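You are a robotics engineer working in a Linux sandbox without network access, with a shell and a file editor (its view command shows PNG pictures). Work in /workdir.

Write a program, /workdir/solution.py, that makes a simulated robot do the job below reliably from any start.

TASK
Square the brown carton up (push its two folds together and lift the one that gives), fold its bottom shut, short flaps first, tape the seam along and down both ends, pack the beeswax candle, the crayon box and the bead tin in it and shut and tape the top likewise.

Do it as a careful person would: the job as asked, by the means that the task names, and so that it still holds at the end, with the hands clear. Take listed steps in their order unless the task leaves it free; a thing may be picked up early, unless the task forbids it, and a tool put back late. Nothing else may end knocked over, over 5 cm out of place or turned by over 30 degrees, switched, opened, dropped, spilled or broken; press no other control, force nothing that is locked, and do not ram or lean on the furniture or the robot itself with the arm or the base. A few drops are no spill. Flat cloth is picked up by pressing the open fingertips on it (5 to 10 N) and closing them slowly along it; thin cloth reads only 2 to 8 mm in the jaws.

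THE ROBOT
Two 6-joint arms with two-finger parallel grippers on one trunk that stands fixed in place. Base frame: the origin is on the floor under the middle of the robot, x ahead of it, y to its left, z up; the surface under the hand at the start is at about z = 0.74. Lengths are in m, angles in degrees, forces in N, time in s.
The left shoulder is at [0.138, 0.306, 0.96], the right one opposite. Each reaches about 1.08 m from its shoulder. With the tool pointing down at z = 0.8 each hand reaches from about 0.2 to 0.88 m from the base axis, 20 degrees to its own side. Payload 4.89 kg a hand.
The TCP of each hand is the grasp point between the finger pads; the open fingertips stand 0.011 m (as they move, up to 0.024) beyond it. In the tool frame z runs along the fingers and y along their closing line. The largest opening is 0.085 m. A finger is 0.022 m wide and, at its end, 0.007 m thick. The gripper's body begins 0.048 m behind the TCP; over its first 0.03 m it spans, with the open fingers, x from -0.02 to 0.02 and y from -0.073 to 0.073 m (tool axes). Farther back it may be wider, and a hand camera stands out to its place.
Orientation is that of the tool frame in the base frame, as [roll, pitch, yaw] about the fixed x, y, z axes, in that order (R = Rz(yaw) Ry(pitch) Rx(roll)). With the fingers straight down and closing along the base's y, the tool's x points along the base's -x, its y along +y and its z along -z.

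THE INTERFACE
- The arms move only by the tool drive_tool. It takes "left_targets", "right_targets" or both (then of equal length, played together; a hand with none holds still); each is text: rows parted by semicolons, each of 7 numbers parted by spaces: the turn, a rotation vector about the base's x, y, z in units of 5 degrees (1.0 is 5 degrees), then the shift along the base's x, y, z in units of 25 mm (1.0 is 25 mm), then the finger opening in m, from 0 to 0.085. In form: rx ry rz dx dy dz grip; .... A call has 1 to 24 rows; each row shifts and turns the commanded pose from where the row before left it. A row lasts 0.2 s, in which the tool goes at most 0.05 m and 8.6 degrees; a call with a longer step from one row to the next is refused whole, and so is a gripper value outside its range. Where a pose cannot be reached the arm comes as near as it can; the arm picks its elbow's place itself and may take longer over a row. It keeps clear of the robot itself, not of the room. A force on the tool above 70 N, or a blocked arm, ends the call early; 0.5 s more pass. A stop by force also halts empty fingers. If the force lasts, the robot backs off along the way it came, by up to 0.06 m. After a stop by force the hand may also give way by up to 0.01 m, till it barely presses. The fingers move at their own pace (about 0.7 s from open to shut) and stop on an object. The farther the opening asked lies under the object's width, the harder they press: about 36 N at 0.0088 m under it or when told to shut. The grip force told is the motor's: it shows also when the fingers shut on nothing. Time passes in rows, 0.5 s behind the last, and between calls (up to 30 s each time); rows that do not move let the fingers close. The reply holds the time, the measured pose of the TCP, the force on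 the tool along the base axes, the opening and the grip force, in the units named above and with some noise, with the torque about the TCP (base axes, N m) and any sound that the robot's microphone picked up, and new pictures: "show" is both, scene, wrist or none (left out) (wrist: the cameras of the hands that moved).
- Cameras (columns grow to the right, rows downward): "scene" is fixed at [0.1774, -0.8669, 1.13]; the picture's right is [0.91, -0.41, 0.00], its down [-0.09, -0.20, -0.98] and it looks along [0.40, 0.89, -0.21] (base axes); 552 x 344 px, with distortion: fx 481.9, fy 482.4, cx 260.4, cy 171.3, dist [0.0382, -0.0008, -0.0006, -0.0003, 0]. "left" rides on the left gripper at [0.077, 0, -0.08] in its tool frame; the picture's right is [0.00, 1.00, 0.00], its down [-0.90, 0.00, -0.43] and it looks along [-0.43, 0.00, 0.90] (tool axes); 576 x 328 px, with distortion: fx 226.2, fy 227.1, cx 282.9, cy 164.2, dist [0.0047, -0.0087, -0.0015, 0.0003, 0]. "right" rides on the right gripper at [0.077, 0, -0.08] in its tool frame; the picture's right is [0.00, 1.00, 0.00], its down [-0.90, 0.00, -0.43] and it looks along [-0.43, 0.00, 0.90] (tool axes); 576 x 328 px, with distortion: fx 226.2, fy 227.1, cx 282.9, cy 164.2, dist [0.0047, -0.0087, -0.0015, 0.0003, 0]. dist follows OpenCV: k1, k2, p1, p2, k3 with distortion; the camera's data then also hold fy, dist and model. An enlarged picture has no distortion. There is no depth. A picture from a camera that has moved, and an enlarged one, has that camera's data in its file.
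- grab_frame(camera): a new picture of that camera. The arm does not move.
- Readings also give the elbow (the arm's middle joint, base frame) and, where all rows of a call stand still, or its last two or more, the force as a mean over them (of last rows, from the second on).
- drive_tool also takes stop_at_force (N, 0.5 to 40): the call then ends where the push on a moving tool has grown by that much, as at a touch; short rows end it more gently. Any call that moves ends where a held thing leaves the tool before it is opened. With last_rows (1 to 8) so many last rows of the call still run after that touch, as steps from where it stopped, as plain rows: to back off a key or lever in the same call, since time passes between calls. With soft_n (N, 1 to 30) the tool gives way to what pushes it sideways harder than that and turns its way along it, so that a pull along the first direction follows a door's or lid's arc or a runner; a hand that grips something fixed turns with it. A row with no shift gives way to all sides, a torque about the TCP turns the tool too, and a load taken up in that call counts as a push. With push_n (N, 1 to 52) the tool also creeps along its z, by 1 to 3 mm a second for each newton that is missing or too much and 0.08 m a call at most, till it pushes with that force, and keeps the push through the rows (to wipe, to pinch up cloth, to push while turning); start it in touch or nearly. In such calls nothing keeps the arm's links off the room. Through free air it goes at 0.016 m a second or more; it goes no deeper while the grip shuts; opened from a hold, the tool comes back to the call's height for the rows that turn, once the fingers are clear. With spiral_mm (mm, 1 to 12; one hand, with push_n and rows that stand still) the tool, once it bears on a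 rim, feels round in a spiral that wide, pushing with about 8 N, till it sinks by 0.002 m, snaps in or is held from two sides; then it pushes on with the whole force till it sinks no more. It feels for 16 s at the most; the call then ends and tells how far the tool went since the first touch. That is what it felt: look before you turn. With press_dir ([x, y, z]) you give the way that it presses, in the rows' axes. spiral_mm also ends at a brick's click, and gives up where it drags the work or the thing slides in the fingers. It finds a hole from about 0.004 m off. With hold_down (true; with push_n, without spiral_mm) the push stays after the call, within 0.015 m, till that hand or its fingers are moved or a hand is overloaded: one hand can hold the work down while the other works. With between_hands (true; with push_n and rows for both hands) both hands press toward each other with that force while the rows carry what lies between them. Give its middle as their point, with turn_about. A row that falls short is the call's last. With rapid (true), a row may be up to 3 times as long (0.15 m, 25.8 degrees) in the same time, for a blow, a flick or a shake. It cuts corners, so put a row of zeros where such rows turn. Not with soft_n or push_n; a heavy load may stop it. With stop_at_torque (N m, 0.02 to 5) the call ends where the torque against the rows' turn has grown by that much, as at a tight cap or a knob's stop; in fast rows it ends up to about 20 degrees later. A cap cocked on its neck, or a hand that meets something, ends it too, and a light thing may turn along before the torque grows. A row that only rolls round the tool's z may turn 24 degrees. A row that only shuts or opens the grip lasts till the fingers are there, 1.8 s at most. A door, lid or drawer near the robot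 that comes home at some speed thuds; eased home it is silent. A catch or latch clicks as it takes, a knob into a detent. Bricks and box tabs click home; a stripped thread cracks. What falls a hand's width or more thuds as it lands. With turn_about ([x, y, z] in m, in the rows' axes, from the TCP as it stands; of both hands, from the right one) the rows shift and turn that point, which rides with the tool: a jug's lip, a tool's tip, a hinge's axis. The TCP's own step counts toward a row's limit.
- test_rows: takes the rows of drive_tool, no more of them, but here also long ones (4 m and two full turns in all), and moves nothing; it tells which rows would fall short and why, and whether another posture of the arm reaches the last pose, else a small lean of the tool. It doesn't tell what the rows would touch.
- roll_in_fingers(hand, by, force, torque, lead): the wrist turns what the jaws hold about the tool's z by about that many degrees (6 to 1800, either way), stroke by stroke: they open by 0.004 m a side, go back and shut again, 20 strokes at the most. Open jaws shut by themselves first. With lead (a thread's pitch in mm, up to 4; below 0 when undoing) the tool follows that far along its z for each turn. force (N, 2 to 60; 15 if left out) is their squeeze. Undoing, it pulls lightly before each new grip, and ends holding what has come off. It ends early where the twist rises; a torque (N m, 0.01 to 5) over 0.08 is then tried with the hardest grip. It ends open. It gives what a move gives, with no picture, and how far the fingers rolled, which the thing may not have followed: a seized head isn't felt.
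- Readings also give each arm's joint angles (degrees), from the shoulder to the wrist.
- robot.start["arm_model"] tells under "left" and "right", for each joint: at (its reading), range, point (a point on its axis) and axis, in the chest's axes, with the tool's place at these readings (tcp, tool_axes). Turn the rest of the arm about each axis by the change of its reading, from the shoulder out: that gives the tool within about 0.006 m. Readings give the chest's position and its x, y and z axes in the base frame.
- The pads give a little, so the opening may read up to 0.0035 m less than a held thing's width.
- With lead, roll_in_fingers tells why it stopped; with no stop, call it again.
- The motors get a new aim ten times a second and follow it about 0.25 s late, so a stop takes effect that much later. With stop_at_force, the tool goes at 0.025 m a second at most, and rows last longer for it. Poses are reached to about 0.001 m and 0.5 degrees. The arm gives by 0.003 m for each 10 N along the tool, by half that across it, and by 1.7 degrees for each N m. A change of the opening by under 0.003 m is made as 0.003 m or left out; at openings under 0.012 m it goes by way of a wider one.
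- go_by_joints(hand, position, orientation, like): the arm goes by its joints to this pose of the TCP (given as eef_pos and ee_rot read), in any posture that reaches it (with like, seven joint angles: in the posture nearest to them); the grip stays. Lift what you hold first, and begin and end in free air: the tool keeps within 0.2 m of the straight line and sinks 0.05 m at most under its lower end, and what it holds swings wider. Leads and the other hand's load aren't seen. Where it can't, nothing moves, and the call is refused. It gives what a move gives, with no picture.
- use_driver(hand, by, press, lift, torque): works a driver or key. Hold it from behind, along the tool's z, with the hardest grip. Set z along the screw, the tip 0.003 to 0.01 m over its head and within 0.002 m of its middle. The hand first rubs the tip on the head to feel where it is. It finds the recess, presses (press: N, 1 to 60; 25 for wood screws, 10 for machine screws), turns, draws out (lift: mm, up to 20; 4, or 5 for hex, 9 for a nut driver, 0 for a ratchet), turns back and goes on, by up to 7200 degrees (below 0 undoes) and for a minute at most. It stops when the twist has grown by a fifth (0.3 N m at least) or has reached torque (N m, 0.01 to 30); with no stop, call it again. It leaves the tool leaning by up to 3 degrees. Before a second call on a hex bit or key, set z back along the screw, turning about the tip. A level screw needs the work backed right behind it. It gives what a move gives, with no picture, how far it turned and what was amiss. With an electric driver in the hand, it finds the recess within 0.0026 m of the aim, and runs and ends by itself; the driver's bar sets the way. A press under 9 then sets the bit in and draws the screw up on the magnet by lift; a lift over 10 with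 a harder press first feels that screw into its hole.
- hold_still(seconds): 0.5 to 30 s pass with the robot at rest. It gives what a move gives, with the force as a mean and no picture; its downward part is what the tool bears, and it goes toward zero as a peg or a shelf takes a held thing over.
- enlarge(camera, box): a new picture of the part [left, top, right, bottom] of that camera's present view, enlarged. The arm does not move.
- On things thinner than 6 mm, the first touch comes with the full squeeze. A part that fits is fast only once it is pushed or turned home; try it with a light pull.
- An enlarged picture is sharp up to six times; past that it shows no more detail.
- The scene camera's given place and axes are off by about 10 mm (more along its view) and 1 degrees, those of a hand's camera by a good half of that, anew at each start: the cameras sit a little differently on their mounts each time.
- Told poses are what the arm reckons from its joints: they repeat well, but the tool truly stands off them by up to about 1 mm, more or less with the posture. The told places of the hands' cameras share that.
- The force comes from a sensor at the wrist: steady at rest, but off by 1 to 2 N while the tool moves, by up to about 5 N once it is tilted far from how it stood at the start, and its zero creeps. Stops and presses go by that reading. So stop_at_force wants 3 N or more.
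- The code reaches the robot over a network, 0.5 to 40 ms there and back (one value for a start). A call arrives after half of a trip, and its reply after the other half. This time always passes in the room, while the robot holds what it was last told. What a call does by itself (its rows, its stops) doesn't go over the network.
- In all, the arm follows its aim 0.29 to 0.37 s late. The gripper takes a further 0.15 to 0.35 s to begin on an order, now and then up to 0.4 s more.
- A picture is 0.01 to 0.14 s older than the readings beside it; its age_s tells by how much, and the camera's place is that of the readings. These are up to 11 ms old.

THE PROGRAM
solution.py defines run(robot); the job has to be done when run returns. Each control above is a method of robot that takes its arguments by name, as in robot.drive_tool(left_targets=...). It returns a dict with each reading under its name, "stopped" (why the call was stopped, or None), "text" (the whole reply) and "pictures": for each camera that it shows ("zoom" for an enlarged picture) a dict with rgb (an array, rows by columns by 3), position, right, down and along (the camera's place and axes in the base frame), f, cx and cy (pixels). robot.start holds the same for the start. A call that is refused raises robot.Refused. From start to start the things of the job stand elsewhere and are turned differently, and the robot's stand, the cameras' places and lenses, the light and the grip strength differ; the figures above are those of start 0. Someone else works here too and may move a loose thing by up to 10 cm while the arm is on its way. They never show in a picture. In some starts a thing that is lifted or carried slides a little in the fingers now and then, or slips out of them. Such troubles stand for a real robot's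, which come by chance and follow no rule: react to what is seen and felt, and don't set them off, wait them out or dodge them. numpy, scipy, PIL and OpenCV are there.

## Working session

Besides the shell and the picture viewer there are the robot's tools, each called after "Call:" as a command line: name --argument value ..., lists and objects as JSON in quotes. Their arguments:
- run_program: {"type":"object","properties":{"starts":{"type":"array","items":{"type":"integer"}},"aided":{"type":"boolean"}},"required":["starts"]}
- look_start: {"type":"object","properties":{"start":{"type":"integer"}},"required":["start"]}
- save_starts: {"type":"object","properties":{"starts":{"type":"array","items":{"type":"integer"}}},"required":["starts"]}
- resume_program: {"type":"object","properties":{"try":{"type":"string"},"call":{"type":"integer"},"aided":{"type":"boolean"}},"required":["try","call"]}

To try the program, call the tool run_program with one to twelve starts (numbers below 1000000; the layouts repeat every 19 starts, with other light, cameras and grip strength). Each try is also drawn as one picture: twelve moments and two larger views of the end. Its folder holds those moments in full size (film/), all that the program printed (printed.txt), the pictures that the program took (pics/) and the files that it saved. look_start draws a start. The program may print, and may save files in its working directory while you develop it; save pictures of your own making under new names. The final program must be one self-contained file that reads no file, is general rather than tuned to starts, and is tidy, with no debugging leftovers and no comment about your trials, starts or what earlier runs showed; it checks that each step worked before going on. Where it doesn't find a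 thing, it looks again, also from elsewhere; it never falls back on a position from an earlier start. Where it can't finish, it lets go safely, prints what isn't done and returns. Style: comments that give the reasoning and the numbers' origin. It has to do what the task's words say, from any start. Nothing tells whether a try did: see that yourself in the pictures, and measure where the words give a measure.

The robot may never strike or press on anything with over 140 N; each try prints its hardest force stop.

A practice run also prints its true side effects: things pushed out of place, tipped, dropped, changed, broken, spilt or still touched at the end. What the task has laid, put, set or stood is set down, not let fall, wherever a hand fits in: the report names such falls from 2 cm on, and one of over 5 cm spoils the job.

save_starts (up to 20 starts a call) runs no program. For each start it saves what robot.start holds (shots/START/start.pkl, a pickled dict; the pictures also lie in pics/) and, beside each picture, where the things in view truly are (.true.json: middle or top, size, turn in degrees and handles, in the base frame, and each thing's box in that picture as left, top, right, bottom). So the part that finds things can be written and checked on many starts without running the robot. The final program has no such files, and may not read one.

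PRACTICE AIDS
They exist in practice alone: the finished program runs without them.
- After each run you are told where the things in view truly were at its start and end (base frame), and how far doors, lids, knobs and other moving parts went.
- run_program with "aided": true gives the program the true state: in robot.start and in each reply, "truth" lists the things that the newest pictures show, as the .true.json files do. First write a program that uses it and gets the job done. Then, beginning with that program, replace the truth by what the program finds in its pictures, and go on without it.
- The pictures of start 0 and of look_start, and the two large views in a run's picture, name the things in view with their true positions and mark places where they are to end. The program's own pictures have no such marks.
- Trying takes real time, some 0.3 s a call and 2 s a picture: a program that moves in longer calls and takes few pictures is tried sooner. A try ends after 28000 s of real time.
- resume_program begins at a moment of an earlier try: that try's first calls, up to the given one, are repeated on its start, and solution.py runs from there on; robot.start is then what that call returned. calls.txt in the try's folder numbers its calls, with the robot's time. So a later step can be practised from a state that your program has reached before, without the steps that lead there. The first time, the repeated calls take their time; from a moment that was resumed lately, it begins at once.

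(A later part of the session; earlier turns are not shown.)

```bash
cd /workdir; ls; wc -l src/*; cat mk.sh; cat dev/e36.py; cat dr.sh
```

```text
__pycache__
dev
dr.sh
gam.py
lg.sh
m.png
m2.png
m_right.png
m_scene.png
mk.sh
mont.py
pics
res.sh
runs
shots
sm.sh
solution.py
src
start0
summ.py
tp.sh
   92 src/a_geom.py
  185 src/b_arm.py
  203 src/c_vision.py
  134 src/d_things.py
  117 src/e_look.py
  108 src/f_room.py
  155 src/g_poses.py
  124 src/h_strokes.py
  736 src/i_job.py
 1854 total
#!/bin/bash
cd /workdir; cat src/*.py "$@" > solution.py; python -m py_compile solution.py
# practice: the gun is let fall at random rows of its free moves
class Dropper(Spy):
    left=0; rng=None; at=None
    def drive_tool(s,**kw):
        call=Spy.__getattr__(s,'drive_tool')
        if s.at is None or 'right' not in JOB.arms.loads or 'right_targets' not in kw or 'stop_at_force' in kw: return call(**kw)
        rows=[r.split() for r in kw['right_targets'].split(';')]
        for k,r in enumerate(rows):
            v=np.array(r,float); d=max(np.linalg.norm(v[3:6])*0.025,np.linalg.norm(v[:3])*5/8*0.04)
            if d>0.0085: s.at-=d
            if s.at<0: break
        else: return call(**kw)
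        s.at=None; rows=rows[:k+2]+[['0']*7]*3
        rows=[r[:6]+['0.06'] if i>=max(k-1,0) else r for i,r in enumerate(rows)][:24]
        r=call(right_targets='; '.join(' '.join(r) for r in rows))
        call(right_targets='0 0 0 0 0 0 0.085; 0 0 0 0 0 0 0.085')
        r=call(right_targets='0 0 0 0 0 0 0.0')
        if r['right_gripper_width']>0.01: say('HOOKED'); 
        r['stopped']='the held thing left the tool'; SPY.new={}
        Spy.__getattr__(s,'grab_frame')(camera='scene'); t=SPY.new.get('blue tape gun',{})
        say(f'[{s.n} t=0] DROP at',np.round(r['right_eef_pos'],2),'->',t.get('centre'),t.get('yaw'),t.get('tilt'),'|',carton_truth(SPY.new)[-50:])
        return r
def main(job):
    SPY.__class__=Dropper; rng=np.random.default_rng(int(abs(SPY.start['left_eef_pos'][0]*1e4)+sum(p['rgb'].sum() for p in SPY.start['pictures'].values())))
    tape=Job.tape; n={'bottom':NB,'top':NT}
    def taping(job,end):
        if n[end]: n[end]-=1; SPY.at=rng.uniform(0.02,SPAN); say('drop after',SPY.at)
        try: tape(job,end)
        finally: SPY.at=None
    Job.tape=taping; steps=job.steps(); names=[s[0] for s in steps]
    for step in steps[names.index(BEGIN) if BEGIN else 0:]:
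        if step[0]==END: break
        if job.room: log('STEP',step[0])
        job.do(*step)
    job.park(*HANDS); log('DONE'); print('DONE')
NB,NT,SPAN=2,2,2.3
#!/bin/bash
# drops and their recovery
for d in runs/$1_start*; do echo "== $d"; grep -E 'MISHAP|DROP|HOOK|make way|lay better|DONE|blocked|limit|Error|Failed' $d/log.txt | grep -v 'has slipped out' | sed -E 's/ t=[0-9]+//; s/; the commanded.*//; s/\|.*c=/| c=/; s/(lay better [0-9] -?[0-9]\.[0-9])[0-9]* (.).*/\1\2/; s/(\.[0-9]{2})[0-9]+/\1/g; s/0\.([0-9])/.\1/g; s/, / /g; s/ tilt=90//; s/MISHAP (tape|put) the [a-z]* /! /' | cut -c1-110 | tr '\n' ';' | sed 's/;\(\[[0-9]*\] DROP\)/\n\1/g'; echo; done
```

```bash
cd /workdir; cat dev/hook.py
```

```text
# ---- development hooks
import pickle,time,traceback,zlib,base64,os
np.set_printoptions(precision=4,suppress=True,linewidth=250)
LOG=open('log.txt','w')
def say(*a): print(*a,file=LOG,flush=True)
STATE=None; FIRST=0
class Spy:
    def __init__(s,robot): s.r=robot; s.start=robot.start; s.Refused=robot.Refused; s.pics=[]; s.truth={}; s.n=FIRST; s.t=0; s.new={}; s.note(robot.start,'start')
    def note(s,r,name):
        t=r.get('truth')
        if 'left_eef_pos' in r: s.last={k:v for k,v in r.items() if 'eef' in k or 'ee_rot' in k}
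        if t:
            if isinstance(t,dict): t=t.get('things',t)
            for k in t: s.truth[k['name']]=k; s.new[k['name']]=k
        for c,p in r.get('pictures',{}).items():
            s.pics.append(dict(p,cam=c,n=s.n,tag=name,truth={k['name']:k for k in t or []},reading=s.last))
        s.t=r.get('time_s',s.t)
        for l in r['text'].split('\n'):
            if l.startswith('heard') or 'out of reach' in l: say('   ',s.n,l[:200])
        if r.get('stopped'): say('   ',s.n,r['stopped'][:100])
    def __getattr__(s,name):
        def f(**kw):
            r=getattr(s.r,name)(**kw); s.n+=1; s.note(r,name); return r
        return f
    def state(s,job):
        d={k:v for k,v in job.__dict__.items() if k not in('arms','eyes','room','seen','views')}; d['places']={t.name:p for t,p in job.places.items()}; d['lies']={t.name:LIES[t].index(l) for t,l in job.lies.items()}; d['packed']=[t.name for t in job.packed]
        return dict(job=d,room=job.room.__dict__ if job.room else None,loads={h:(t.name,p) for h,(t,p) in job.arms.loads.items()},cams={h:(c.error,c.gains) for h,c in job.eyes.cameras.items()},aim=job.arms.aim)
    def dump(s,job): pickle.dump(dict(s.state(job),pics=s.pics,truth=s.truth),open('survey.pkl','wb'))
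def carton_truth(T):
    o=''
    for k,v in sorted(T.items()):
        if 'now' in v and 'carton' in k: o+=f"{k[13:].replace(' flap','').replace(' bottom','B').replace(' top','T').replace(' wall','W')}={v['now']:.0f} "
    c=T.get('brown carton')
    if c: o+=f"c={c['centre']} yaw={c['yaw']} tilt={c.get('tilt')}"
    return o
def fmt(x):
    if isinstance(x,dict): return {k:fmt(v) for k,v in x.items()}
    if isinstance(x,(list,tuple)): return [fmt(v) for v in x]
    if isinstance(x,np.ndarray): return np.round(x.astype(float),4).tolist()
    return round(float(x),4) if isinstance(x,(float,np.floating)) else x
def log(*a):
    say(f'[{SPY.n} t={SPY.t:.0f}]',*map(fmt,a))
    if SPY.new and a[0] in('carton','flat'): say('      true:',carton_truth(SPY.new)); SPY.new={}
    if a[0].startswith('STEP'):
        st=SPY.state(JOB)
        if st['room']: st['room']={k:v for k,v in st['room'].items()}
        open(f'state_{SPY.n}.pkz','wb').write(zlib.compress(pickle.dumps(st)))
def tr(tag='',cams='scene'):
    SPY.new={}
    for c in cams.split(): SPY.grab_frame(camera=c)
    say(f'   [{SPY.n}] {tag} true:',carton_truth(SPY.new))
def rep(tag=''):
    a=JOB.arms; o=f'[{SPY.n} t={SPY.t:.0f}] {tag}'
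    f=lambda a,n=1:','.join('%.*f'%(n,x) for x in a)
    for h in HANDS:
        p,R=a.pose(h); o+=f' |{h[0]} p={f(p,4)} e={f((p-a.aim[h][0])*1000)} a={apart(a.pose(h),a.aim[h])[1]:.1f} F={f(a.force(h))} w={a.width(h)*1000:.1f}'
    say(o)
def restore(st):
    job=Job.__new__(Job); job.arms=Arms(SPY); job.eyes=Eyes.__new__(Eyes); job.eyes.robot,job.eyes.arms,job.eyes.cameras=SPY,job.arms,{}
    for h,(e,g) in st['cams'].items():
        c=job.eyes.cameras[h]=Camera.__new__(Camera); c.error,c.gains,c.features,c.pairs=e,g,[],[]
    job.room=Room.__new__(Room); job.room.__dict__.update(st['room']); job.__dict__.update(dict(taped=[],state=None,shape=None,packed=[],lies={}),**st['job']); N={t.name:t for t in LIES}; job.lies={t:LIES[t][job.lies.get(t.name,0)] for t in LIES}; job.packed=[N[n] for n in job.packed]; job.arms.loads={h:(N[n],p) for h,(n,p) in st.get('loads',{}).items()}; job.places={t:job.places[t.name] for t in (FLAT,GUN,*GOODS)}
    if job.gun_home is None: job.gun_home=job.places[GUN].copy()
    if not hasattr(job,'gun_rest'): job.gun_rest=job.gun_home.copy()
    for h in HANDS: job.arms.aim[h]=st['aim'][h] if 'aim' in st and apart(st['aim'][h],job.arms.pose(h))[0]<0.008 else (*job.arms.pose(h),min(0.085,round(job.arms.width(h),3)))
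    return job
def run(robot):
    global SPY,JOB
    SPY=Spy(robot); JOB=restore(pickle.loads(zlib.decompress(base64.b64decode(STATE)))) if STATE else Job(SPY)
    try: main(JOB)
    except Exception: say('\n'.join(l for l in traceback.format_exc().split('\n') if 'File' in l or not l.startswith(' '))[-700:]); print(traceback.format_exc()[-200:])
    finally: SPY.dump(JOB)
def gun_truth():
    t=SPY.new.get('blue tape gun')
    if not t: return ''
    p,R=JOB.arms.pose('right'); GRIP=np.array([-0.052,-0.0175,0]); T=leaning(X,41)@R.T; c=T@(np.array(t['centre'])-p)+GRIP; h=T@(np.array(t['handles'][0])-p)+GRIP
    return 'true hold [%.4f %.4f %.1f]'%(-0.052-c[0],-(h[2]+(c[2]-h[2])*.45),41-np.degrees(np.arctan2(c[2]-h[2],.094)))
def probe(tag,hand=None):
    tr(tag,hand or 'scene'); t=SPY.new.get('blue tape gun',{}); say('      ',gun_truth(),t.get('centre'),t.get('yaw'),t.get('tilt')); rep()
BEGIN=None; END=None
def main(job):
    steps=job.steps(); names=[n[0] for n in steps]
    for step in steps[names.index(BEGIN) if BEGIN else 0:]:
        if step[0]==END: break
        if job.room: log('STEP',step[0])
        job.do(*step)
    job.park(*HANDS); log('DONE'); print('DONE')
```

```bash
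cd /workdir; cat src/a_geom.py src/b_arm.py
```

```text
import contextlib
import itertools
import re
from functools import partial

import cv2
import numpy as np
from scipy.spatial.transform import Rotation

X, Y, Z = np.eye(3)
TABLE = 0.74            # height of the work surface, from the robot's description
HANDS = ('left', 'right')
OTHER = {'left': 'right', 'right': 'left'}


class Failed(Exception):
    """A step that could not be finished."""


class OutOfReach(Failed):
    """A hand that has fallen short of its goal."""


class Slipped(Failed):
    """A thing that has left the fingers."""


def unit(v):
    v = np.asarray(v, float)
    return v / np.linalg.norm(v)


def cos(deg):
    return np.cos(np.radians(deg))


def sin(deg):
    return np.sin(np.radians(deg))


def wrap(deg):
    return (deg + 180) % 360 - 180


def heading(v):
    return np.degrees(np.arctan2(v[1], v[0]))


def level(deg):
    """The level unit vector with this heading."""
    return np.array([cos(deg), sin(deg), 0.0])


def turn(axis, deg):
    return Rotation.from_rotvec(unit(axis) * np.radians(deg)).as_matrix()


def ramp(x, low, high):
    return np.clip((x - low) / (high - low), 0, 1)


def tool(z, x):
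    """Tool orientation with the fingers along z and the camera's side towards x."""
    z = unit(z)
    x = unit(x - z * (x @ z))
    return np.column_stack([x, np.cross(z, x), z])


def leaning(towards, deg):
    """Fingers down, their tips swung by deg to a level direction; the camera is on the other side."""
    return tool(sin(deg) * towards - cos(deg) * Z, -towards)


def placed(pose, points):
    """Points of a thing that stands at pose = (x, y, heading), in the base frame."""
    c, s = cos(pose[2]), sin(pose[2])
    return np.asarray(points) @ np.array([[c, s, 0], [-s, c, 0], [0, 0, 1]]) + [pose[0], pose[1], TABLE]


def all_placed(poses, points):
    """The same for many poses at once."""
    turns = Rotation.from_euler('z', poses[:, 2:], degrees=True).as_matrix()
    return np.einsum('fij,nj->fni', turns, points) + (poses * [1, 1, 0] + TABLE * Z)[:, None]


def box(xs, ys, zs):
    return np.array(list(itertools.product(xs, ys, zs)), float)


def drum(x, y, radius, zs):
    return np.array([[x + radius * cos(a), y + radius * sin(a), z] for a in range(0, 360, 10) for z in zs])


# ---------------------------------------------------------------- the arms
# Link lengths, offsets and joint ranges are those of robot.start['arm_model'].

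SIDE = {'left': 1, 'right': -1}
BASE = {hand: np.array([0.06, 0.42 * side, 0.96]) for hand, side in SIDE.items()}


def tip(opening):
    """How far the fingertips stand beyond the TCP; they swing forward as they shut."""
    return np.interp(opening, (0, 0.03, 0.05, 0.07, 0.085), (0.024, 0.0235, 0.021, 0.016, 0.011))


def posture(hand, p, R):
    """The arm at a tool pose, or at a stack of them.

    Returns how many degrees it keeps from its joints' ends, from full stretch and from a straight
    wrist (below 0: out of reach), the last joint's angle, and ten points along the arm from the wrist back.
    """
    def dot(a, b):
        return (a * b).sum(axis=-1)

    def flat_unit(angle):
        return np.stack([np.cos(angle), np.sin(angle), 0 * angle], axis=-1)

    side, x, z = -SIDE[hand], R[..., 0], R[..., 2]
    wrist = p - 0.242 * z
    w = wrist - BASE[hand]
    radius = np.hypot(w[..., 0], w[..., 1])
    pan = np.arctan2(w[..., 1], w[..., 0]) - side * np.arcsin(0.134 / np.maximum(radius, 0.134))
    out, across = flat_unit(pan), flat_unit(pan + np.pi / 2)
    link = np.cross(z, across) + 1e-9
    link /= np.linalg.norm(link, axis=-1, keepdims=True)
    r, h = dot(w - 0.1 * link, out), (w - 0.1 * link)[..., 2]
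    bend = (r * r + h * h - 0.425 ** 2 - 0.392 ** 2) / (2 * 0.425 * 0.392)
    elbow = np.arccos(np.clip(bend, -1, 1))
    shoulder = np.arctan2(r, h) - np.arctan2(0.392 * np.sin(elbow), 0.425 + 0.392 * np.cos(elbow))
    pitch = (np.degrees(shoulder + elbow - np.arctan2(-link[..., 2], dot(link, out))) + 76) % 360 - 76
    swing = np.degrees(np.arccos(np.clip(side * dot(z, across), -1, 1)))
    roll = np.degrees(np.arctan2(dot(np.cross(x, link), z), -dot(link, x)))
    elbow = np.degrees(elbow) - 100 * np.maximum(bend - 1, 0)
    spare = np.min([elbow - 10, 2 * (158 - elbow), 400 * (radius - 0.17), pitch + 60, 267 - pitch,
                    swing - 5, 175 - swing, 172 - np.abs(roll)], axis=0)
    offset, upper = side * 0.134 * across, 0.425 * (np.sin(shoulder)[..., None] * out + np.cos(shoulder)[..., None] * Z)
    forearm_end = wrist - 0.1 * link - offset
    balls = [wrist, wrist - 0.1 * link] + [forearm_end + (BASE[hand] + upper - forearm_end) * k for k in (0, 0.3, 0.6)]
    balls += [BASE[hand] + offset + upper * k for k in (1, 0.66, 0.33, 0)] + [BASE[hand] + 0 * upper]
    return spare, roll, np.stack(balls, axis=-2)


def slack(hand, p, R):
    return posture(hand, p, R)[0]


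def between(a, b, share):
    rotation = Rotation.from_matrix(b[1] @ a[1].T).as_rotvec()
    return a[0] + (b[0] - a[0]) * share, Rotation.from_rotvec(rotation * share).as_matrix() @ a[1]


def apart(a, b):
    """Distance and angle between two poses."""
    return np.linalg.norm(b[0] - a[0]), np.degrees(Rotation.from_matrix(b[1] @ a[1].T).magnitude())


def even_way(hand, a, b):
    """Rows on the straight way from a to b along which the last joint turns evenly, not through its end."""
    first, last = (posture(hand, *pose[:2])[1] for pose in (a, b))
    axis = np.cross(a[1][:, 2], b[1][:, 2])
    swing = np.degrees(np.arctan2(np.linalg.norm(axis), a[1][:, 2] @ b[1][:, 2]))
    way = [a]
    for share in np.arange(1, 13) / 12:
        p, R = a[0] + (b[0] - a[0]) * share, turn(axis + 1e-12, swing * share) @ a[1]
        way.append((p, R @ turn(Z, first + (last - first) * share - posture(hand, p, R)[1])))
    steps = np.cumsum([0] + [max(d / 0.045, angle / 8, 1e-6) for d, angle in map(apart, way, way[1:])])
    marks = np.interp(np.linspace(0, steps[-1], int(steps[-1] * 1.05) + 2)[1:-1], steps, range(13))
    return [(*between(way[int(m)], way[int(m) + 1], m % 1), b[2]) for m in marks] + [b]


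class Arms:
    """Moves the hands through goals (position, orientation, opening) given in the base frame."""

    def __init__(self, robot):
        self.robot, self.reading = robot, robot.start
        self.aim = {hand: (*self.pose(hand), 0.085) for hand in HANDS}
        self.loads = {}         # for a hand that carries something: that thing, and the pose that puts it back
        self.rips = 0           # how often tape has been heard to come off the roll

    def pose(self, hand):
        return (np.array(self.reading[hand + '_eef_pos']),
                Rotation.from_euler('xyz', self.reading[hand + '_ee_rot'], degrees=True).as_matrix())

    def force(self, hand):
        return np.array(self.reading[hand + '_ft_force'])

    def width(self, hand):
        return self.reading[hand + '_gripper_width']

    def holds(self, hand):
        return self.width(hand) > self.aim[hand][2] + 0.002

    def take_pose(self, hand):
        self.aim[hand] = (*self.pose(hand), self.aim[hand][2])

    def move(self, speed=0.045, spin=8.0, rest=0, **named):
        """Take the named hands through their goals in step, at most speed (m) and spin (degrees) a row.

        Other named arguments go to drive_tool. Returns True if the move ended at a touch. The robot also
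        stops when a hand leaves a thing that it merely pressed; then the move is taken up again.
        """
        goals = {hand: named.pop(hand) for hand in HANDS if hand in named}
        goals = {hand: g if isinstance(g, list) else [g] for hand, g in goals.items()}
        count = max(map(len, goals.values()))
        left = [{hand: g[min(k, len(g) - 1)] for hand, g in goals.items()} for k in range(count)]
        left += left[-1:] * rest
        while left:
            rows, now = [], {hand: self.aim[hand] for hand in goals}
            for k, goal in enumerate(left):
                steps = max(max(d / speed, angle / spin) for d, angle in (apart(now[h], goal[h]) for h in goals))
                steps = max(1, int(np.ceil(steps - 1e-6)))
                rows += [(k + (i == steps), {h: (*between(now[h], goal[h], i / steps), goal[h][2]) for h in goals})
                         for i in range(1, steps + 1)]
                now = goal
            rows = rows[:24]
            stopped = self.drive([row for _, row in rows], named)
            if stopped and self.loads:
                self.reading = self.robot.hold_still(seconds=0.5)       # empty fingers shut meanwhile
            for hand, (thing, _) in self.loads.items():
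                if not self.holds(hand):
                    raise Slipped(f'the {thing.name} has slipped out of the fingers')
            if not stopped:
                left = left[rows[-1][0]:]
            elif 'as much as was asked' in stopped:
                return True
            elif 'left the tool' not in stopped:
                raise Failed(stopped)
            else:
                row = re.search(r'row (\d+)', stopped)
                left = left[min(rows[int(row[1]) - 1 if row else -1][0], len(left) - 1):]

    def drive(self, rows, options):
        texts = {}
        for hand in rows[0]:
            lines = []
            for row in rows:
                (p0, R0, _), (p, R, opening) = self.aim[hand], row[hand]
                step = np.r_[np.degrees(Rotation.from_matrix(R @ R0.T).as_rotvec()) / 5, (p - p0) / 0.025, opening]
                lines.append(' '.join(f'{v:.5f}' for v in step))
                self.aim[hand] = row[hand]
            texts[hand + '_targets'] = '; '.join(lines)
        self.reading = self.robot.drive_tool(**texts, **options)
        self.rips += len(re.findall(r'\brip\b', self.reading['text']))
        if self.reading['stopped']:         # a stop sets both hands' aims to where they are
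            for hand in HANDS:
                self.take_pose(hand)
            return self.reading['stopped']
        short = [hand for hand in rows[0] if hand + ' hand out of reach' in self.reading['text'] and self.off_aim(hand)]
        for hand in short:
            self.take_pose(hand)
        if short:
            raise OutOfReach(f'the {short[0]} hand does not reach its goal')

    def off_aim(self, hand):
        distance, angle = apart(self.pose(hand), self.aim[hand])
        return distance > 0.004 or angle > 1.5

    def travel(self, **goals):
        """Take the hands through free air, where they may have to turn far.

        An arm that gives way to the other one falls short, and goes on from there.
        """
        for attempts_left in (2, 1, 0):
            try:
                return self.move(**{hand: even_way(hand, self.aim[hand], goals[hand]) for hand in goals})
            except OutOfReach:
                if not attempts_left:
                    raise

    def set_opening(self, hand, opening):
        self.move(**{hand: (*self.aim[hand][:2], opening)}, rest=1)

    def rise(self, hand, height, speed=0.03):
        """Go straight up to this height over the table, or as far up as the arm reaches."""
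        p, R, opening = self.aim[hand]
        by = max(np.linspace(max(TABLE + height - p[2], 0), 0, 12), key=lambda h: min(slack(hand, p + h * Z, R), 4))
        self.move(speed, **{hand: (p + by * Z, R, opening)})
```

```bash
cd /workdir; sed -n 1,380p src/i_job.py
```

```text
# ---------------------------------------------------------------- handling

class Worker:
    """What the steps of the job are made of: strokes in a frame, presses, picking up and setting down."""
    HIGH = 0.3      # the hands travel this high over the table: the carton stands up to 0.252

    def __init__(self, robot):
        self.arms = Arms(robot)
        self.eyes = Eyes(robot, self.arms)
        self.room = self.site = self.gun_home = self.gun_rest = self.seen = None
        self.places, self.lies = {}, {thing: thing for thing in LIES}
        self.carton, self.state, self.shape, self.views = None, 'flat', None, []
        self.packed, self.taped = [], []

    def easiest(self, frame, variants, ways):
        """The first variant of a step that the arms take with ease, or else the easiest."""
        return max(variants, key=lambda variant: min(1, *self.room.ease(frame, **ways(variant))))

    def play(self, frame, strokes, rest=0):
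        for speed, *poses in strokes:
            self.arms.move(speed, rest=rest, **{hand: on(frame, way) for hand, way in zip(HANDS, poses) if way})

    def come_to(self, frame, stroke):
        """Take both hands through free air to where a stroke begins."""
        self.arms.travel(**{hand: on(frame, way[0]) for hand, way in zip(HANDS, stroke[1:]) if way})

    def park(self, *hands):
        """Take hands well aside from the site."""
        sides = {hand: level(heading(self.site - BASE[hand]) + 50 * SIDE[hand]) for hand in hands}
        goals = {hand: (BASE[hand] + 0.47 * out + 0.15 * Z, leaning(out, 0), 0.085) for hand, out in sides.items()}
        if any(apart(self.arms.aim[hand], goal)[0] > 0.01 for hand, goal in goals.items()):
            self.arms.travel(**goals)

    def idle(self):
        """The force readings while nothing is touched; the sensors' zero creeps and changes with the tilt."""
        return {hand: self.arms.force(hand) for hand in HANDS}

    def push(self, hand, idle, direction):
        return (idle[hand] - self.arms.force(hand)) @ direction

    def check_squeeze(self, frame, idle, low, high):
        """Make sure that both hands press on what lies between them, and not too hard."""
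        pushes = [self.push(hand, idle, -side * level(frame[2] + 90)) for hand, side in SIDE.items()]
        log('squeeze', pushes)
        if not low < min(pushes) <= max(pushes) < high:
            raise Failed('the carton does not lie between the hands as it should')

    def bear(self, force, first, idle, direction, **poses):
        """Make hands push in a direction with this force.

        poses[hand](f) is the pose that would push with f if all stood exactly where it was seen.
        Returns the f that it really takes for each hand.
        """
        told, missing, gain = (dict.fromkeys(poses, value) for value in (first, 0.0, 1.0))
        for _ in range(9):
            self.arms.move(0.004, rest=2, **{hand: poses[hand](told[hand]) for hand in poses})
            for hand in poses:
                before, missing[hand] = missing[hand], force - self.push(hand, idle, direction)
                if before * missing[hand] < 0:      # overshot
                    gain[hand] = 0.55
                told[hand] += gain[hand] * np.clip(missing[hand], -7, 7)
            log('bear', force, told, missing)
            if all(abs(m) < 0.4 + 0.12 * force for m in missing.values()):
                return told
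        raise Failed('a hand does not meet the carton where it was seen')

    @staticmethod
    def above(hand, pose, height):
        """The pose at another height over the table, moved in or out as far as the arm's reach demands."""
        p = pose[0] + (TABLE + height - pose[0][2]) * Z
        options = [p + by * level(heading(p - BASE[hand])) for by in sorted(np.arange(-0.15, 0.151, 0.01), key=abs)]
        return max(options, key=lambda p: min(slack(hand, p, pose[1]), 5)), pose[1], pose[2]

    def locate(self, thing):
        """Look at a thing with the nearer hand."""
        hand = min(HANDS, key=lambda hand: np.linalg.norm(self.places[thing][:2] - BASE[hand][:2]))
        self.park(OTHER[hand])
        self.lies[thing], self.places[thing], self.seen = self.eyes.locate(thing, hand, self.places[thing])

    def grip(self, thing, hand, grasp, height=HIGH):
        """Grip a thing that has just been located; grasp(place) is the hand's pose when it holds it.

        A second picture from close by shows if it still lies there, and sharpens the measure.
        """
        def short_of(pose, by, opening):
            return pose[0] + by * Z - 0.4 * by * pose[1][:, 2], pose[1], opening

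        lie, wide = self.lies[thing], self.lies[thing].width + 0.026
        hover = short_of(grasp(self.places[thing]), 0.065, 0.085)
        self.park(OTHER[hand])
        self.arms.travel(**{hand: self.above(hand, hover, height)})
        self.arms.move(0.035, **{hand: hover})
        view = self.eyes.look(hand)
        place, confirmed = self.eyes.measure([view], lie, self.places[thing])
        if confirmed < 0.45 or np.linalg.norm(place[:2] - self.places[thing][:2]) > 0.015:
            raise Failed(f'the {thing.name} is not where it was seen')
        self.places[thing] = self.eyes.measure([view, self.seen], lie, self.places[thing])[0]
        goal = grasp(self.places[thing])
        self.arms.move(0.02, **{hand: short_of(goal, 0.04, wide)})
        if self.arms.move(0.005, **{hand: short_of(goal, 0, wide)}, stop_at_force=6):
            raise Failed(f'the fingers do not get down beside the {thing.name}')
        self.arms.set_opening(hand, goal[2])
        log('gripped', thing.name, self.arms.width(hand))
        if abs(self.arms.width(hand) - lie.width) > 0.004:
            self.arms.set_opening(hand, wide)
            raise Failed(f'the fingers have missed the {thing.name}')
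        self.arms.loads[hand] = thing, goal

    def lower(self, hand, goal, opening):
        """Let the hand down till what it holds rests, and let go.

        A thing that has slid in the fingers rests a little sooner; one that rests much sooner is on something else.
        """
        weight = 6 if self.arms.loads[hand][0] is GUN else 3
        touched = self.arms.move(0.005, stop_at_force=weight, **{hand: shifted(goal, -0.016 * Z)})
        log('lowered', touched, self.arms.pose(hand)[0] - goal[0])
        if not touched or self.arms.pose(hand)[0][2] > goal[0][2] + 0.024:
            raise Failed('a thing does not come to rest where it should')
        del self.arms.loads[hand]
        self.arms.set_opening(hand, opening)

    def set_down(self, hand, goal, height=HIGH):
        """Put what a hand holds on the open table; goal is the hand's pose when it lies there."""
        thing = self.arms.loads[hand][0]
        self.arms.travel(**{hand: self.above(hand, goal, height)})
        self.arms.move(0.03, **{hand: shifted(goal, 0.035 * Z)})
        self.lower(hand, goal, min(self.lies[thing].width + 0.032, 0.085))
        self.arms.move(0.015, **{hand: shifted(self.arms.aim[hand], -0.07 * goal[1][:, 2])})    # so that no finger hooks it
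        self.arms.rise(hand, self.HIGH)

    def recover(self):
        """After a mishap: note where a thing was lost, draw the hands back, and put back what they still hold."""
        for hand in [hand for hand in self.arms.loads if not self.arms.holds(hand)]:
            self.places[self.arms.loads.pop(hand)[0]][:2] = self.arms.pose(hand)[0][:2]
        try:
            for hand in [hand for hand in HANDS if hand not in self.arms.loads]:
                p, R, opening = self.arms.aim[hand]
                with contextlib.suppress(OutOfReach):
                    self.arms.move(0.015, **{hand: (p - 0.04 * R[:, 2], R, opening)})
            for hand in HANDS:
                with contextlib.suppress(OutOfReach):
                    self.arms.rise(hand, self.HIGH)
            for hand, (_, back) in list(self.arms.loads.items()):
                self.park(OTHER[hand])
                self.set_down(hand, back)
        except Slipped:
            self.recover()

    def let_go(self):
        """On giving up: a thing that can't be put back is set down on whatever is below it."""
        with contextlib.suppress(Failed):
            self.recover()
        while self.arms.loads:
            hand = self.arms.loads.popitem()[0]
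            p, R, opening = self.arms.aim[hand]
            with contextlib.suppress(Failed):
                self.arms.move(0.005, stop_at_force=6, **{hand: (np.r_[p[:2], TABLE + 0.026], R, opening)})
                self.arms.set_opening(hand, 0.085)
                self.arms.rise(hand, self.HIGH)


# ---------------------------------------------------------------- the job

class Job(Worker):

    # -- choosing the place to work

    def look_around(self):
        views, self.places = self.eyes.survey()
        self.room = Room(views, self.places[FLAT], self.places[GUN])
        self.gun_home, self.gun_rest = self.places[GUN].copy(), self.places[GUN].copy()
        coarse = box(np.arange(-0.2, 0.21, 0.01), np.arange(-0.2, 0.21, 0.02), range(-50, 31, 10))
        fine = box(np.arange(-0.012, 0.013, 0.003), np.arange(-0.02, 0.021, 0.005), range(-4, 5, 2))
        self.site = self.carton = self.best_site(self.best_site(self.places[FLAT] * [1, 1, 0] + coarse) + fine)

    def site_ease(self, sites):
        """For these places and headings of the carton, the ease of the hardest of all steps."""
        feet = all_placed(sites, FOOT)
        ease = np.minimum(self.room.lookup(self.room.to_edge, feet) / 0.02, self.room.gaps(feet) / 0.03).min(axis=1)
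        ease = np.where(ease > 0.45, np.minimum(ease, 1.6), -99)
        steps = [[taping_ends(rim, part, v) for v in variants] for rim in RIM.values() for part, variants in enumerate(TAPINGS)]
        steps += [[ends(rolling(*heights, slope)) for slope in SLOPES] for heights in ((0.1135, 0.0555), (0.12, 0.12))]
        steps += [[ends(squaring(lean)) for lean in (0, 30)]]
        steps += [[ends(creasing(rim, variant)) for variant in CREASINGS] for rim in RIM.values()]
        for variants in steps:
            hopeful = ease >= min(-0.5, ease.max() - 0.6)
            ease[hopeful] = np.minimum(ease[hopeful], np.max([self.room.ease(sites[hopeful], **ways) for ways in variants], axis=0))
            ease[~hopeful] = -99
        return ease

    def best_site(self, sites):
        ease = self.site_ease(sites)
        log('site ease', ease.max(), sites[np.argmax(ease - np.abs(sites[:, 2]) / 50)])
        return sites[np.argmax(ease - np.abs(sites[:, 2]) / 50)]

    # -- squaring

    def find_flat(self):
        """Measure the flat carton; returns its frame, with x along its folds."""
        near = self.places[FLAT]
        for distance, lean in ((0.43, 22), (0.55, 10)):
            views = self.eyes.look_aslant(near + [0, 0, 90], 0, distance, lean)
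            rough = search(views, FLAT, near, 0.2, near[2] + np.arange(-45, 46, 5))[0]
            place, confirmed = self.eyes.measure(views, FLAT, rough)
            log('flat', place)
            if confirmed > 0.5:
                self.places[FLAT] = place
                return place + [0, 0, 90]
        raise Failed('the flat carton is not to be seen')

    def place_for_flat(self, here):
        """Where the flat carton has to lie so that the fingers get at both folds; None if it lies well."""
        frames = np.r_[[here], self.site + box(np.arange(-0.08, 0.121, 0.01), np.arange(-0.12, 0.121, 0.005), range(-25, 26, 5))]
        first, *later = (all_placed(here + share * (frames - here), FLAT_OUTLINE @ turn(Z, 90)) for share in (0, 0.33, 0.66, 1))
        keep = self.room.gaps(np.concatenate(later, axis=1)).min(axis=1) >= min(self.room.gaps(first).min(), 0.005) - 0.001
        keep &= self.room.lookup(self.room.to_edge, later[-1]).min(axis=1) > -0.05
        frames = np.r_[[here], frames[keep]]
        _, left, right = pairs(0, [[shifted(pose, -0.035 * Y) for pose in folds(angle, 0, -0.004)] for angle in (0, 25)])
        ease = self.room.ease(frames, left=left, right=right)
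        ease[0] -= max(abs(here[2] - self.site[2]) - 25, 0) / 5       # in the air it is turned by 30 degrees at most
        far = sum(np.linalg.norm((frames - end) * [1, 1, 0.002], axis=1) for end in (here, self.site))
        best = np.argmax(np.minimum(ease, 1.2) - 2 * far)
        log('drag', here, frames[best], ease[0], ease[best])
        return frames[best] if ease[0] < 0.5 and ease[best] > ease[0] + 0.2 else None

    def drag(self, here, goal):
        """Slide the flat carton with a shut hand pressed on either half of it."""
        def hands(variant, height):
            x, y, lean = variant
            return {hand: [fingertips([x, y * side, height], leaning(level(-55 * side), lean), 0.0)] for hand, side in SIDE.items()}

        def pressing(hand, frame):          # the carton is 11 mm thick there, and the arm gives 0.4 mm a newton
            return lambda force: on(frame, hands(variant, 0.0125 - 0.0004 * force)[hand][0])

        variant = self.easiest([here, goal], list(itertools.product((0, -0.04), (0.14, 0.11), (15, 45))), lambda v: hands(v, 0.011))
        self.come_to(here, (0, *hands(variant, 0.1).values()))
        self.play(here, [(0.045, *hands(variant, 0.03).values())], rest=2)
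        told = self.bear(6, 3, self.idle(), -Z, **{hand: pressing(hand, here) for hand in HANDS})
        self.arms.move(0.008, 2, **{hand: [pressing(hand, f)(told[hand]) for f in np.linspace(here, goal, 9)] for hand in HANDS})
        self.places[FLAT] = goal - [0, 0, 90]
        self.play(goal, [(0.02, *hands(variant, 0.1).values())])

    def square(self):
        """Push the two folds together, lift the left one, which gives, and bend the walls past the right angle."""
        here = self.find_flat()
        for _ in range(3):
            goal = self.place_for_flat(here)
            if goal is None:
                break
            self.drag(here, goal)
            here = self.find_flat()
        # The hinge between the two lower walls lies 0.035 right of the middle; it ends 0.075 left of the site.
        start, end = here - 0.035 * level(here[2] + 90), self.site + 0.075 * level(self.site[2] + 90)
        down = pairs(0.04, [[shifted(p, rise * Z) for p in folds(0, 0, -0.007)] for rise in (0.12, 0.02)])
        self.come_to(start, down)
        place, confirmed = self.eyes.measure([self.eyes.look(hand) for hand in HANDS], FLAT, self.places[FLAT])
        if confirmed < 0.45 or np.linalg.norm((place - self.places[FLAT])[:2]) > 0.008:
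            raise Failed('the flat carton is not where it was seen')
        self.play(start, [down, pairs(0.01, [folds(0, 0, -0.007)])], rest=2)
        idle = self.idle()
        self.play(start, [pairs(0.004, [folds(0, 0, 0.0085)])], rest=2)
        self.check_squeeze(start, idle, 10, 35)
        self.play(start, [pairs(0.01, [folds(angle, 0, squeeze) for angle, squeeze in (
            (1, 0.0085), (2, 0.0085), (3, 0.0085), (4, 0.008), (6, 0.008), (10, 0.007), (15, 0.006), (20, 0.005))])], rest=2)
        self.check_squeeze(start, idle, 5, 30)
        rows = [on(start + (end - start) * share, list(folds(*row))) for share, *row in (
            (0, 25, 5, 0.004), (0.1, 27, 15, 0.003, 0.005), (0.3, 29.5, 24, 0.0025, 0.007), (0.5, 32, 32, 0.002, 0.008),
            (0.7, 35, 35, 0.002, 0.009), (0.9, 38, 38, 0.002, 0.01), (1, 45, 45, 0.002, 0.01))]
        self.arms.move(0.012, left=[row[0] for row in rows], right=[row[1] for row in rows])
        self.play(self.site, squaring(self.easiest(self.site, (0, 30), lambda lean: ends(squaring(lean)))))
        self.carton = self.site - 0.015 * level(self.site[2] + 90)

    # -- the squared carton

    def fit_carton(self, views, state, near):
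        """The numbers of a state's model within 0.12 of a place, and the share of its outline that is confirmed."""
        model, _, shape, spread = STATES[state]
        expected = np.r_[near, shape]
        found, confirmed = max((fit(views, model, start, [0.015, 0.015, 5, *spread])
                                for start in (expected, sweep(views, model, expected, 0.12))), key=lambda f: f[1])
        in_sight = np.mean([len(outline(view, [solid for solid, _ in model(found)])[0]) for view in views])
        return found, confirmed * ramp(in_sight, 0, 60) * np.all(np.abs(found[3:] - shape) < 4 * np.array(spread))

    def carton_is(self, goal):
        """Measure the carton, and tell whether it has reached this state or is still as it was.

        If it is not where it was left, it is sought all around from farther off, and then measured there.
        """
        states = sorted({goal, self.state} - {'flat'})
        for distance, lean in ((0.43, 22), (0.55, 10), (0.43, 22)):
            self.views = self.eyes.look_aslant(self.carton, STATES[goal][1], distance, lean)
            shifts = box((0, -0.2, 0.2), (0, -0.2, 0.2), (0, -60, 60)) if distance > 0.5 else [0]
            state, found, confirmed = max(((state, *self.fit_carton(self.views, state, self.carton + shift))
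                                           for state in states for shift in shifts), key=lambda option: option[2])
            log('carton', state, found, confirmed)
            if confirmed > 0.5:
                moved, self.carton = np.linalg.norm((found[:3] - self.carton)[:2]), found[:3]
                if moved < 0.06 or distance < 0.5:
                    self.state, self.shape = state, found[3:]
                    return state == goal
        if self.state != 'flat':
            raise Failed('the carton does not stand as it should')
        return False

    def check_unmoved(self, views, within=(0.018, 0.012, 6)):
        """Make sure that nothing has moved the carton since it was measured. From close by, its x is seen poorly."""
        model, _, _, spread = STATES[self.state]
        found, confirmed = fit(views, model, np.r_[self.carton, self.shape], [0.015, 0.015, 5, *spread], (24, 16, 10, 6, 3, 2))
        off = (found[:3] - self.carton) @ turn(Z, self.carton[2])
        log('unmoved', self.state, off, confirmed)
        if confirmed < 0.25 or np.any(np.abs(off) > within):
            raise Failed('the carton is not where it was seen')

    def approach(self, stroke):
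        self.come_to(self.carton, stroke)
        self.check_unmoved([self.eyes.look(hand) for hand in HANDS])

    def roll_over(self, before, after, angle=90, goal=None):
        """Turn the carton over by angle between both hands, and set it down at the goal, or else at the site."""
        lean, goal = self.shape[0] if self.state == 'squared' else 0, self.site if goal is None else goal
        slope = self.easiest([self.carton, goal], [slope - 45 + angle / 2 for slope in SLOPES],
                             lambda slope: ends(rolling(before, after, slope, lean, angle)))
        come, squeeze, roll, *leave = rolling(before, after, slope, lean, angle)
        log('slope', slope, goal)
        self.approach(come)
        self.play(self.carton, [come], rest=2)
        idle = self.idle()
        self.play(self.carton, [squeeze], rest=2)
        self.check_squeeze(self.carton, idle, 4, 18)
        frames = np.linspace(self.carton, goal, len(roll[1]))
        self.arms.move(roll[0], **{hand: list(map(on, frames, way)) for hand, way in zip(HANDS, roll[1:])})
        self.carton = goal
        self.play(goal, leave)

    def clamp_height(self):
        return RIM[self.state.split()[0]] - 0.04

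    def carry_to(self, goal):
        self.carton_is(self.state)
        self.roll_over(self.clamp_height(), self.clamp_height(), 0, goal)
        self.carton_is(self.state)

    def keep_at_site(self):
        """Carry the carton back if it has been pushed to where the work is hard; tells if it had to."""
        here, there = (self.site_ease(place[None])[0] for place in (self.carton, self.site))
        log('keep', here, there)
        if here < min(0.4, there - 0.4):
            self.tidy_gun()
            self.carry_to(self.site)
            return True

    def make_way(self):
        """Carry the carton away from a gun that has fallen too close to it; tells if it had to."""
        handle = placed(self.places[GUN], -0.06 * X)
        if from_box(handle, self.carton, (0.114, 0.0785), 0.23) > 0.12:
            return False
        goals = self.carton + box(np.arange(-0.15, 0.151, 0.01), np.arange(-0.2, 0.21, 0.02), (0,))
        self.room.mark_gun(self.places[GUN])
        first, *later = (self.room.gaps(all_placed(self.carton + share * (goals - self.carton), FOOT)).min(axis=1)
                         for share in (0, 0.33, 0.66, 1))
        self.room.mark_gun(None)
        goals = goals[(np.min(later, axis=0) >= np.minimum(first, 0.01))
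                      & (self.room.lookup(self.room.to_edge, all_placed(goals, FOOT)).min(axis=1) > 0)]
        ease = np.max([self.room.ease(goals, **ends(rolling(*[self.clamp_height()] * 2, slope - 45, angle=0)))
                       for slope in SLOPES], axis=0)
        gap = np.array([from_box(handle, goal, (0.114, 0.0785), 0.23) for goal in goals])
        score = np.minimum(ease, 0.5) + 10 * np.minimum(gap, 0.14) - np.linalg.norm(goals - self.carton, axis=1)
        log('make way', goals[score.argmax()], ease[score.argmax()], gap[score.argmax()])
        self.carry_to(goals[score.argmax()])
        return True

    def fold(self, end):
        self.keep_at_site()
        strokes = creasing(RIM[end], self.easiest(self.carton, CREASINGS, lambda v: ends(creasing(RIM[end], v))))
        self.approach(strokes[0])
        self.play(self.carton, strokes)

    def gaps_around(self, thing):
```

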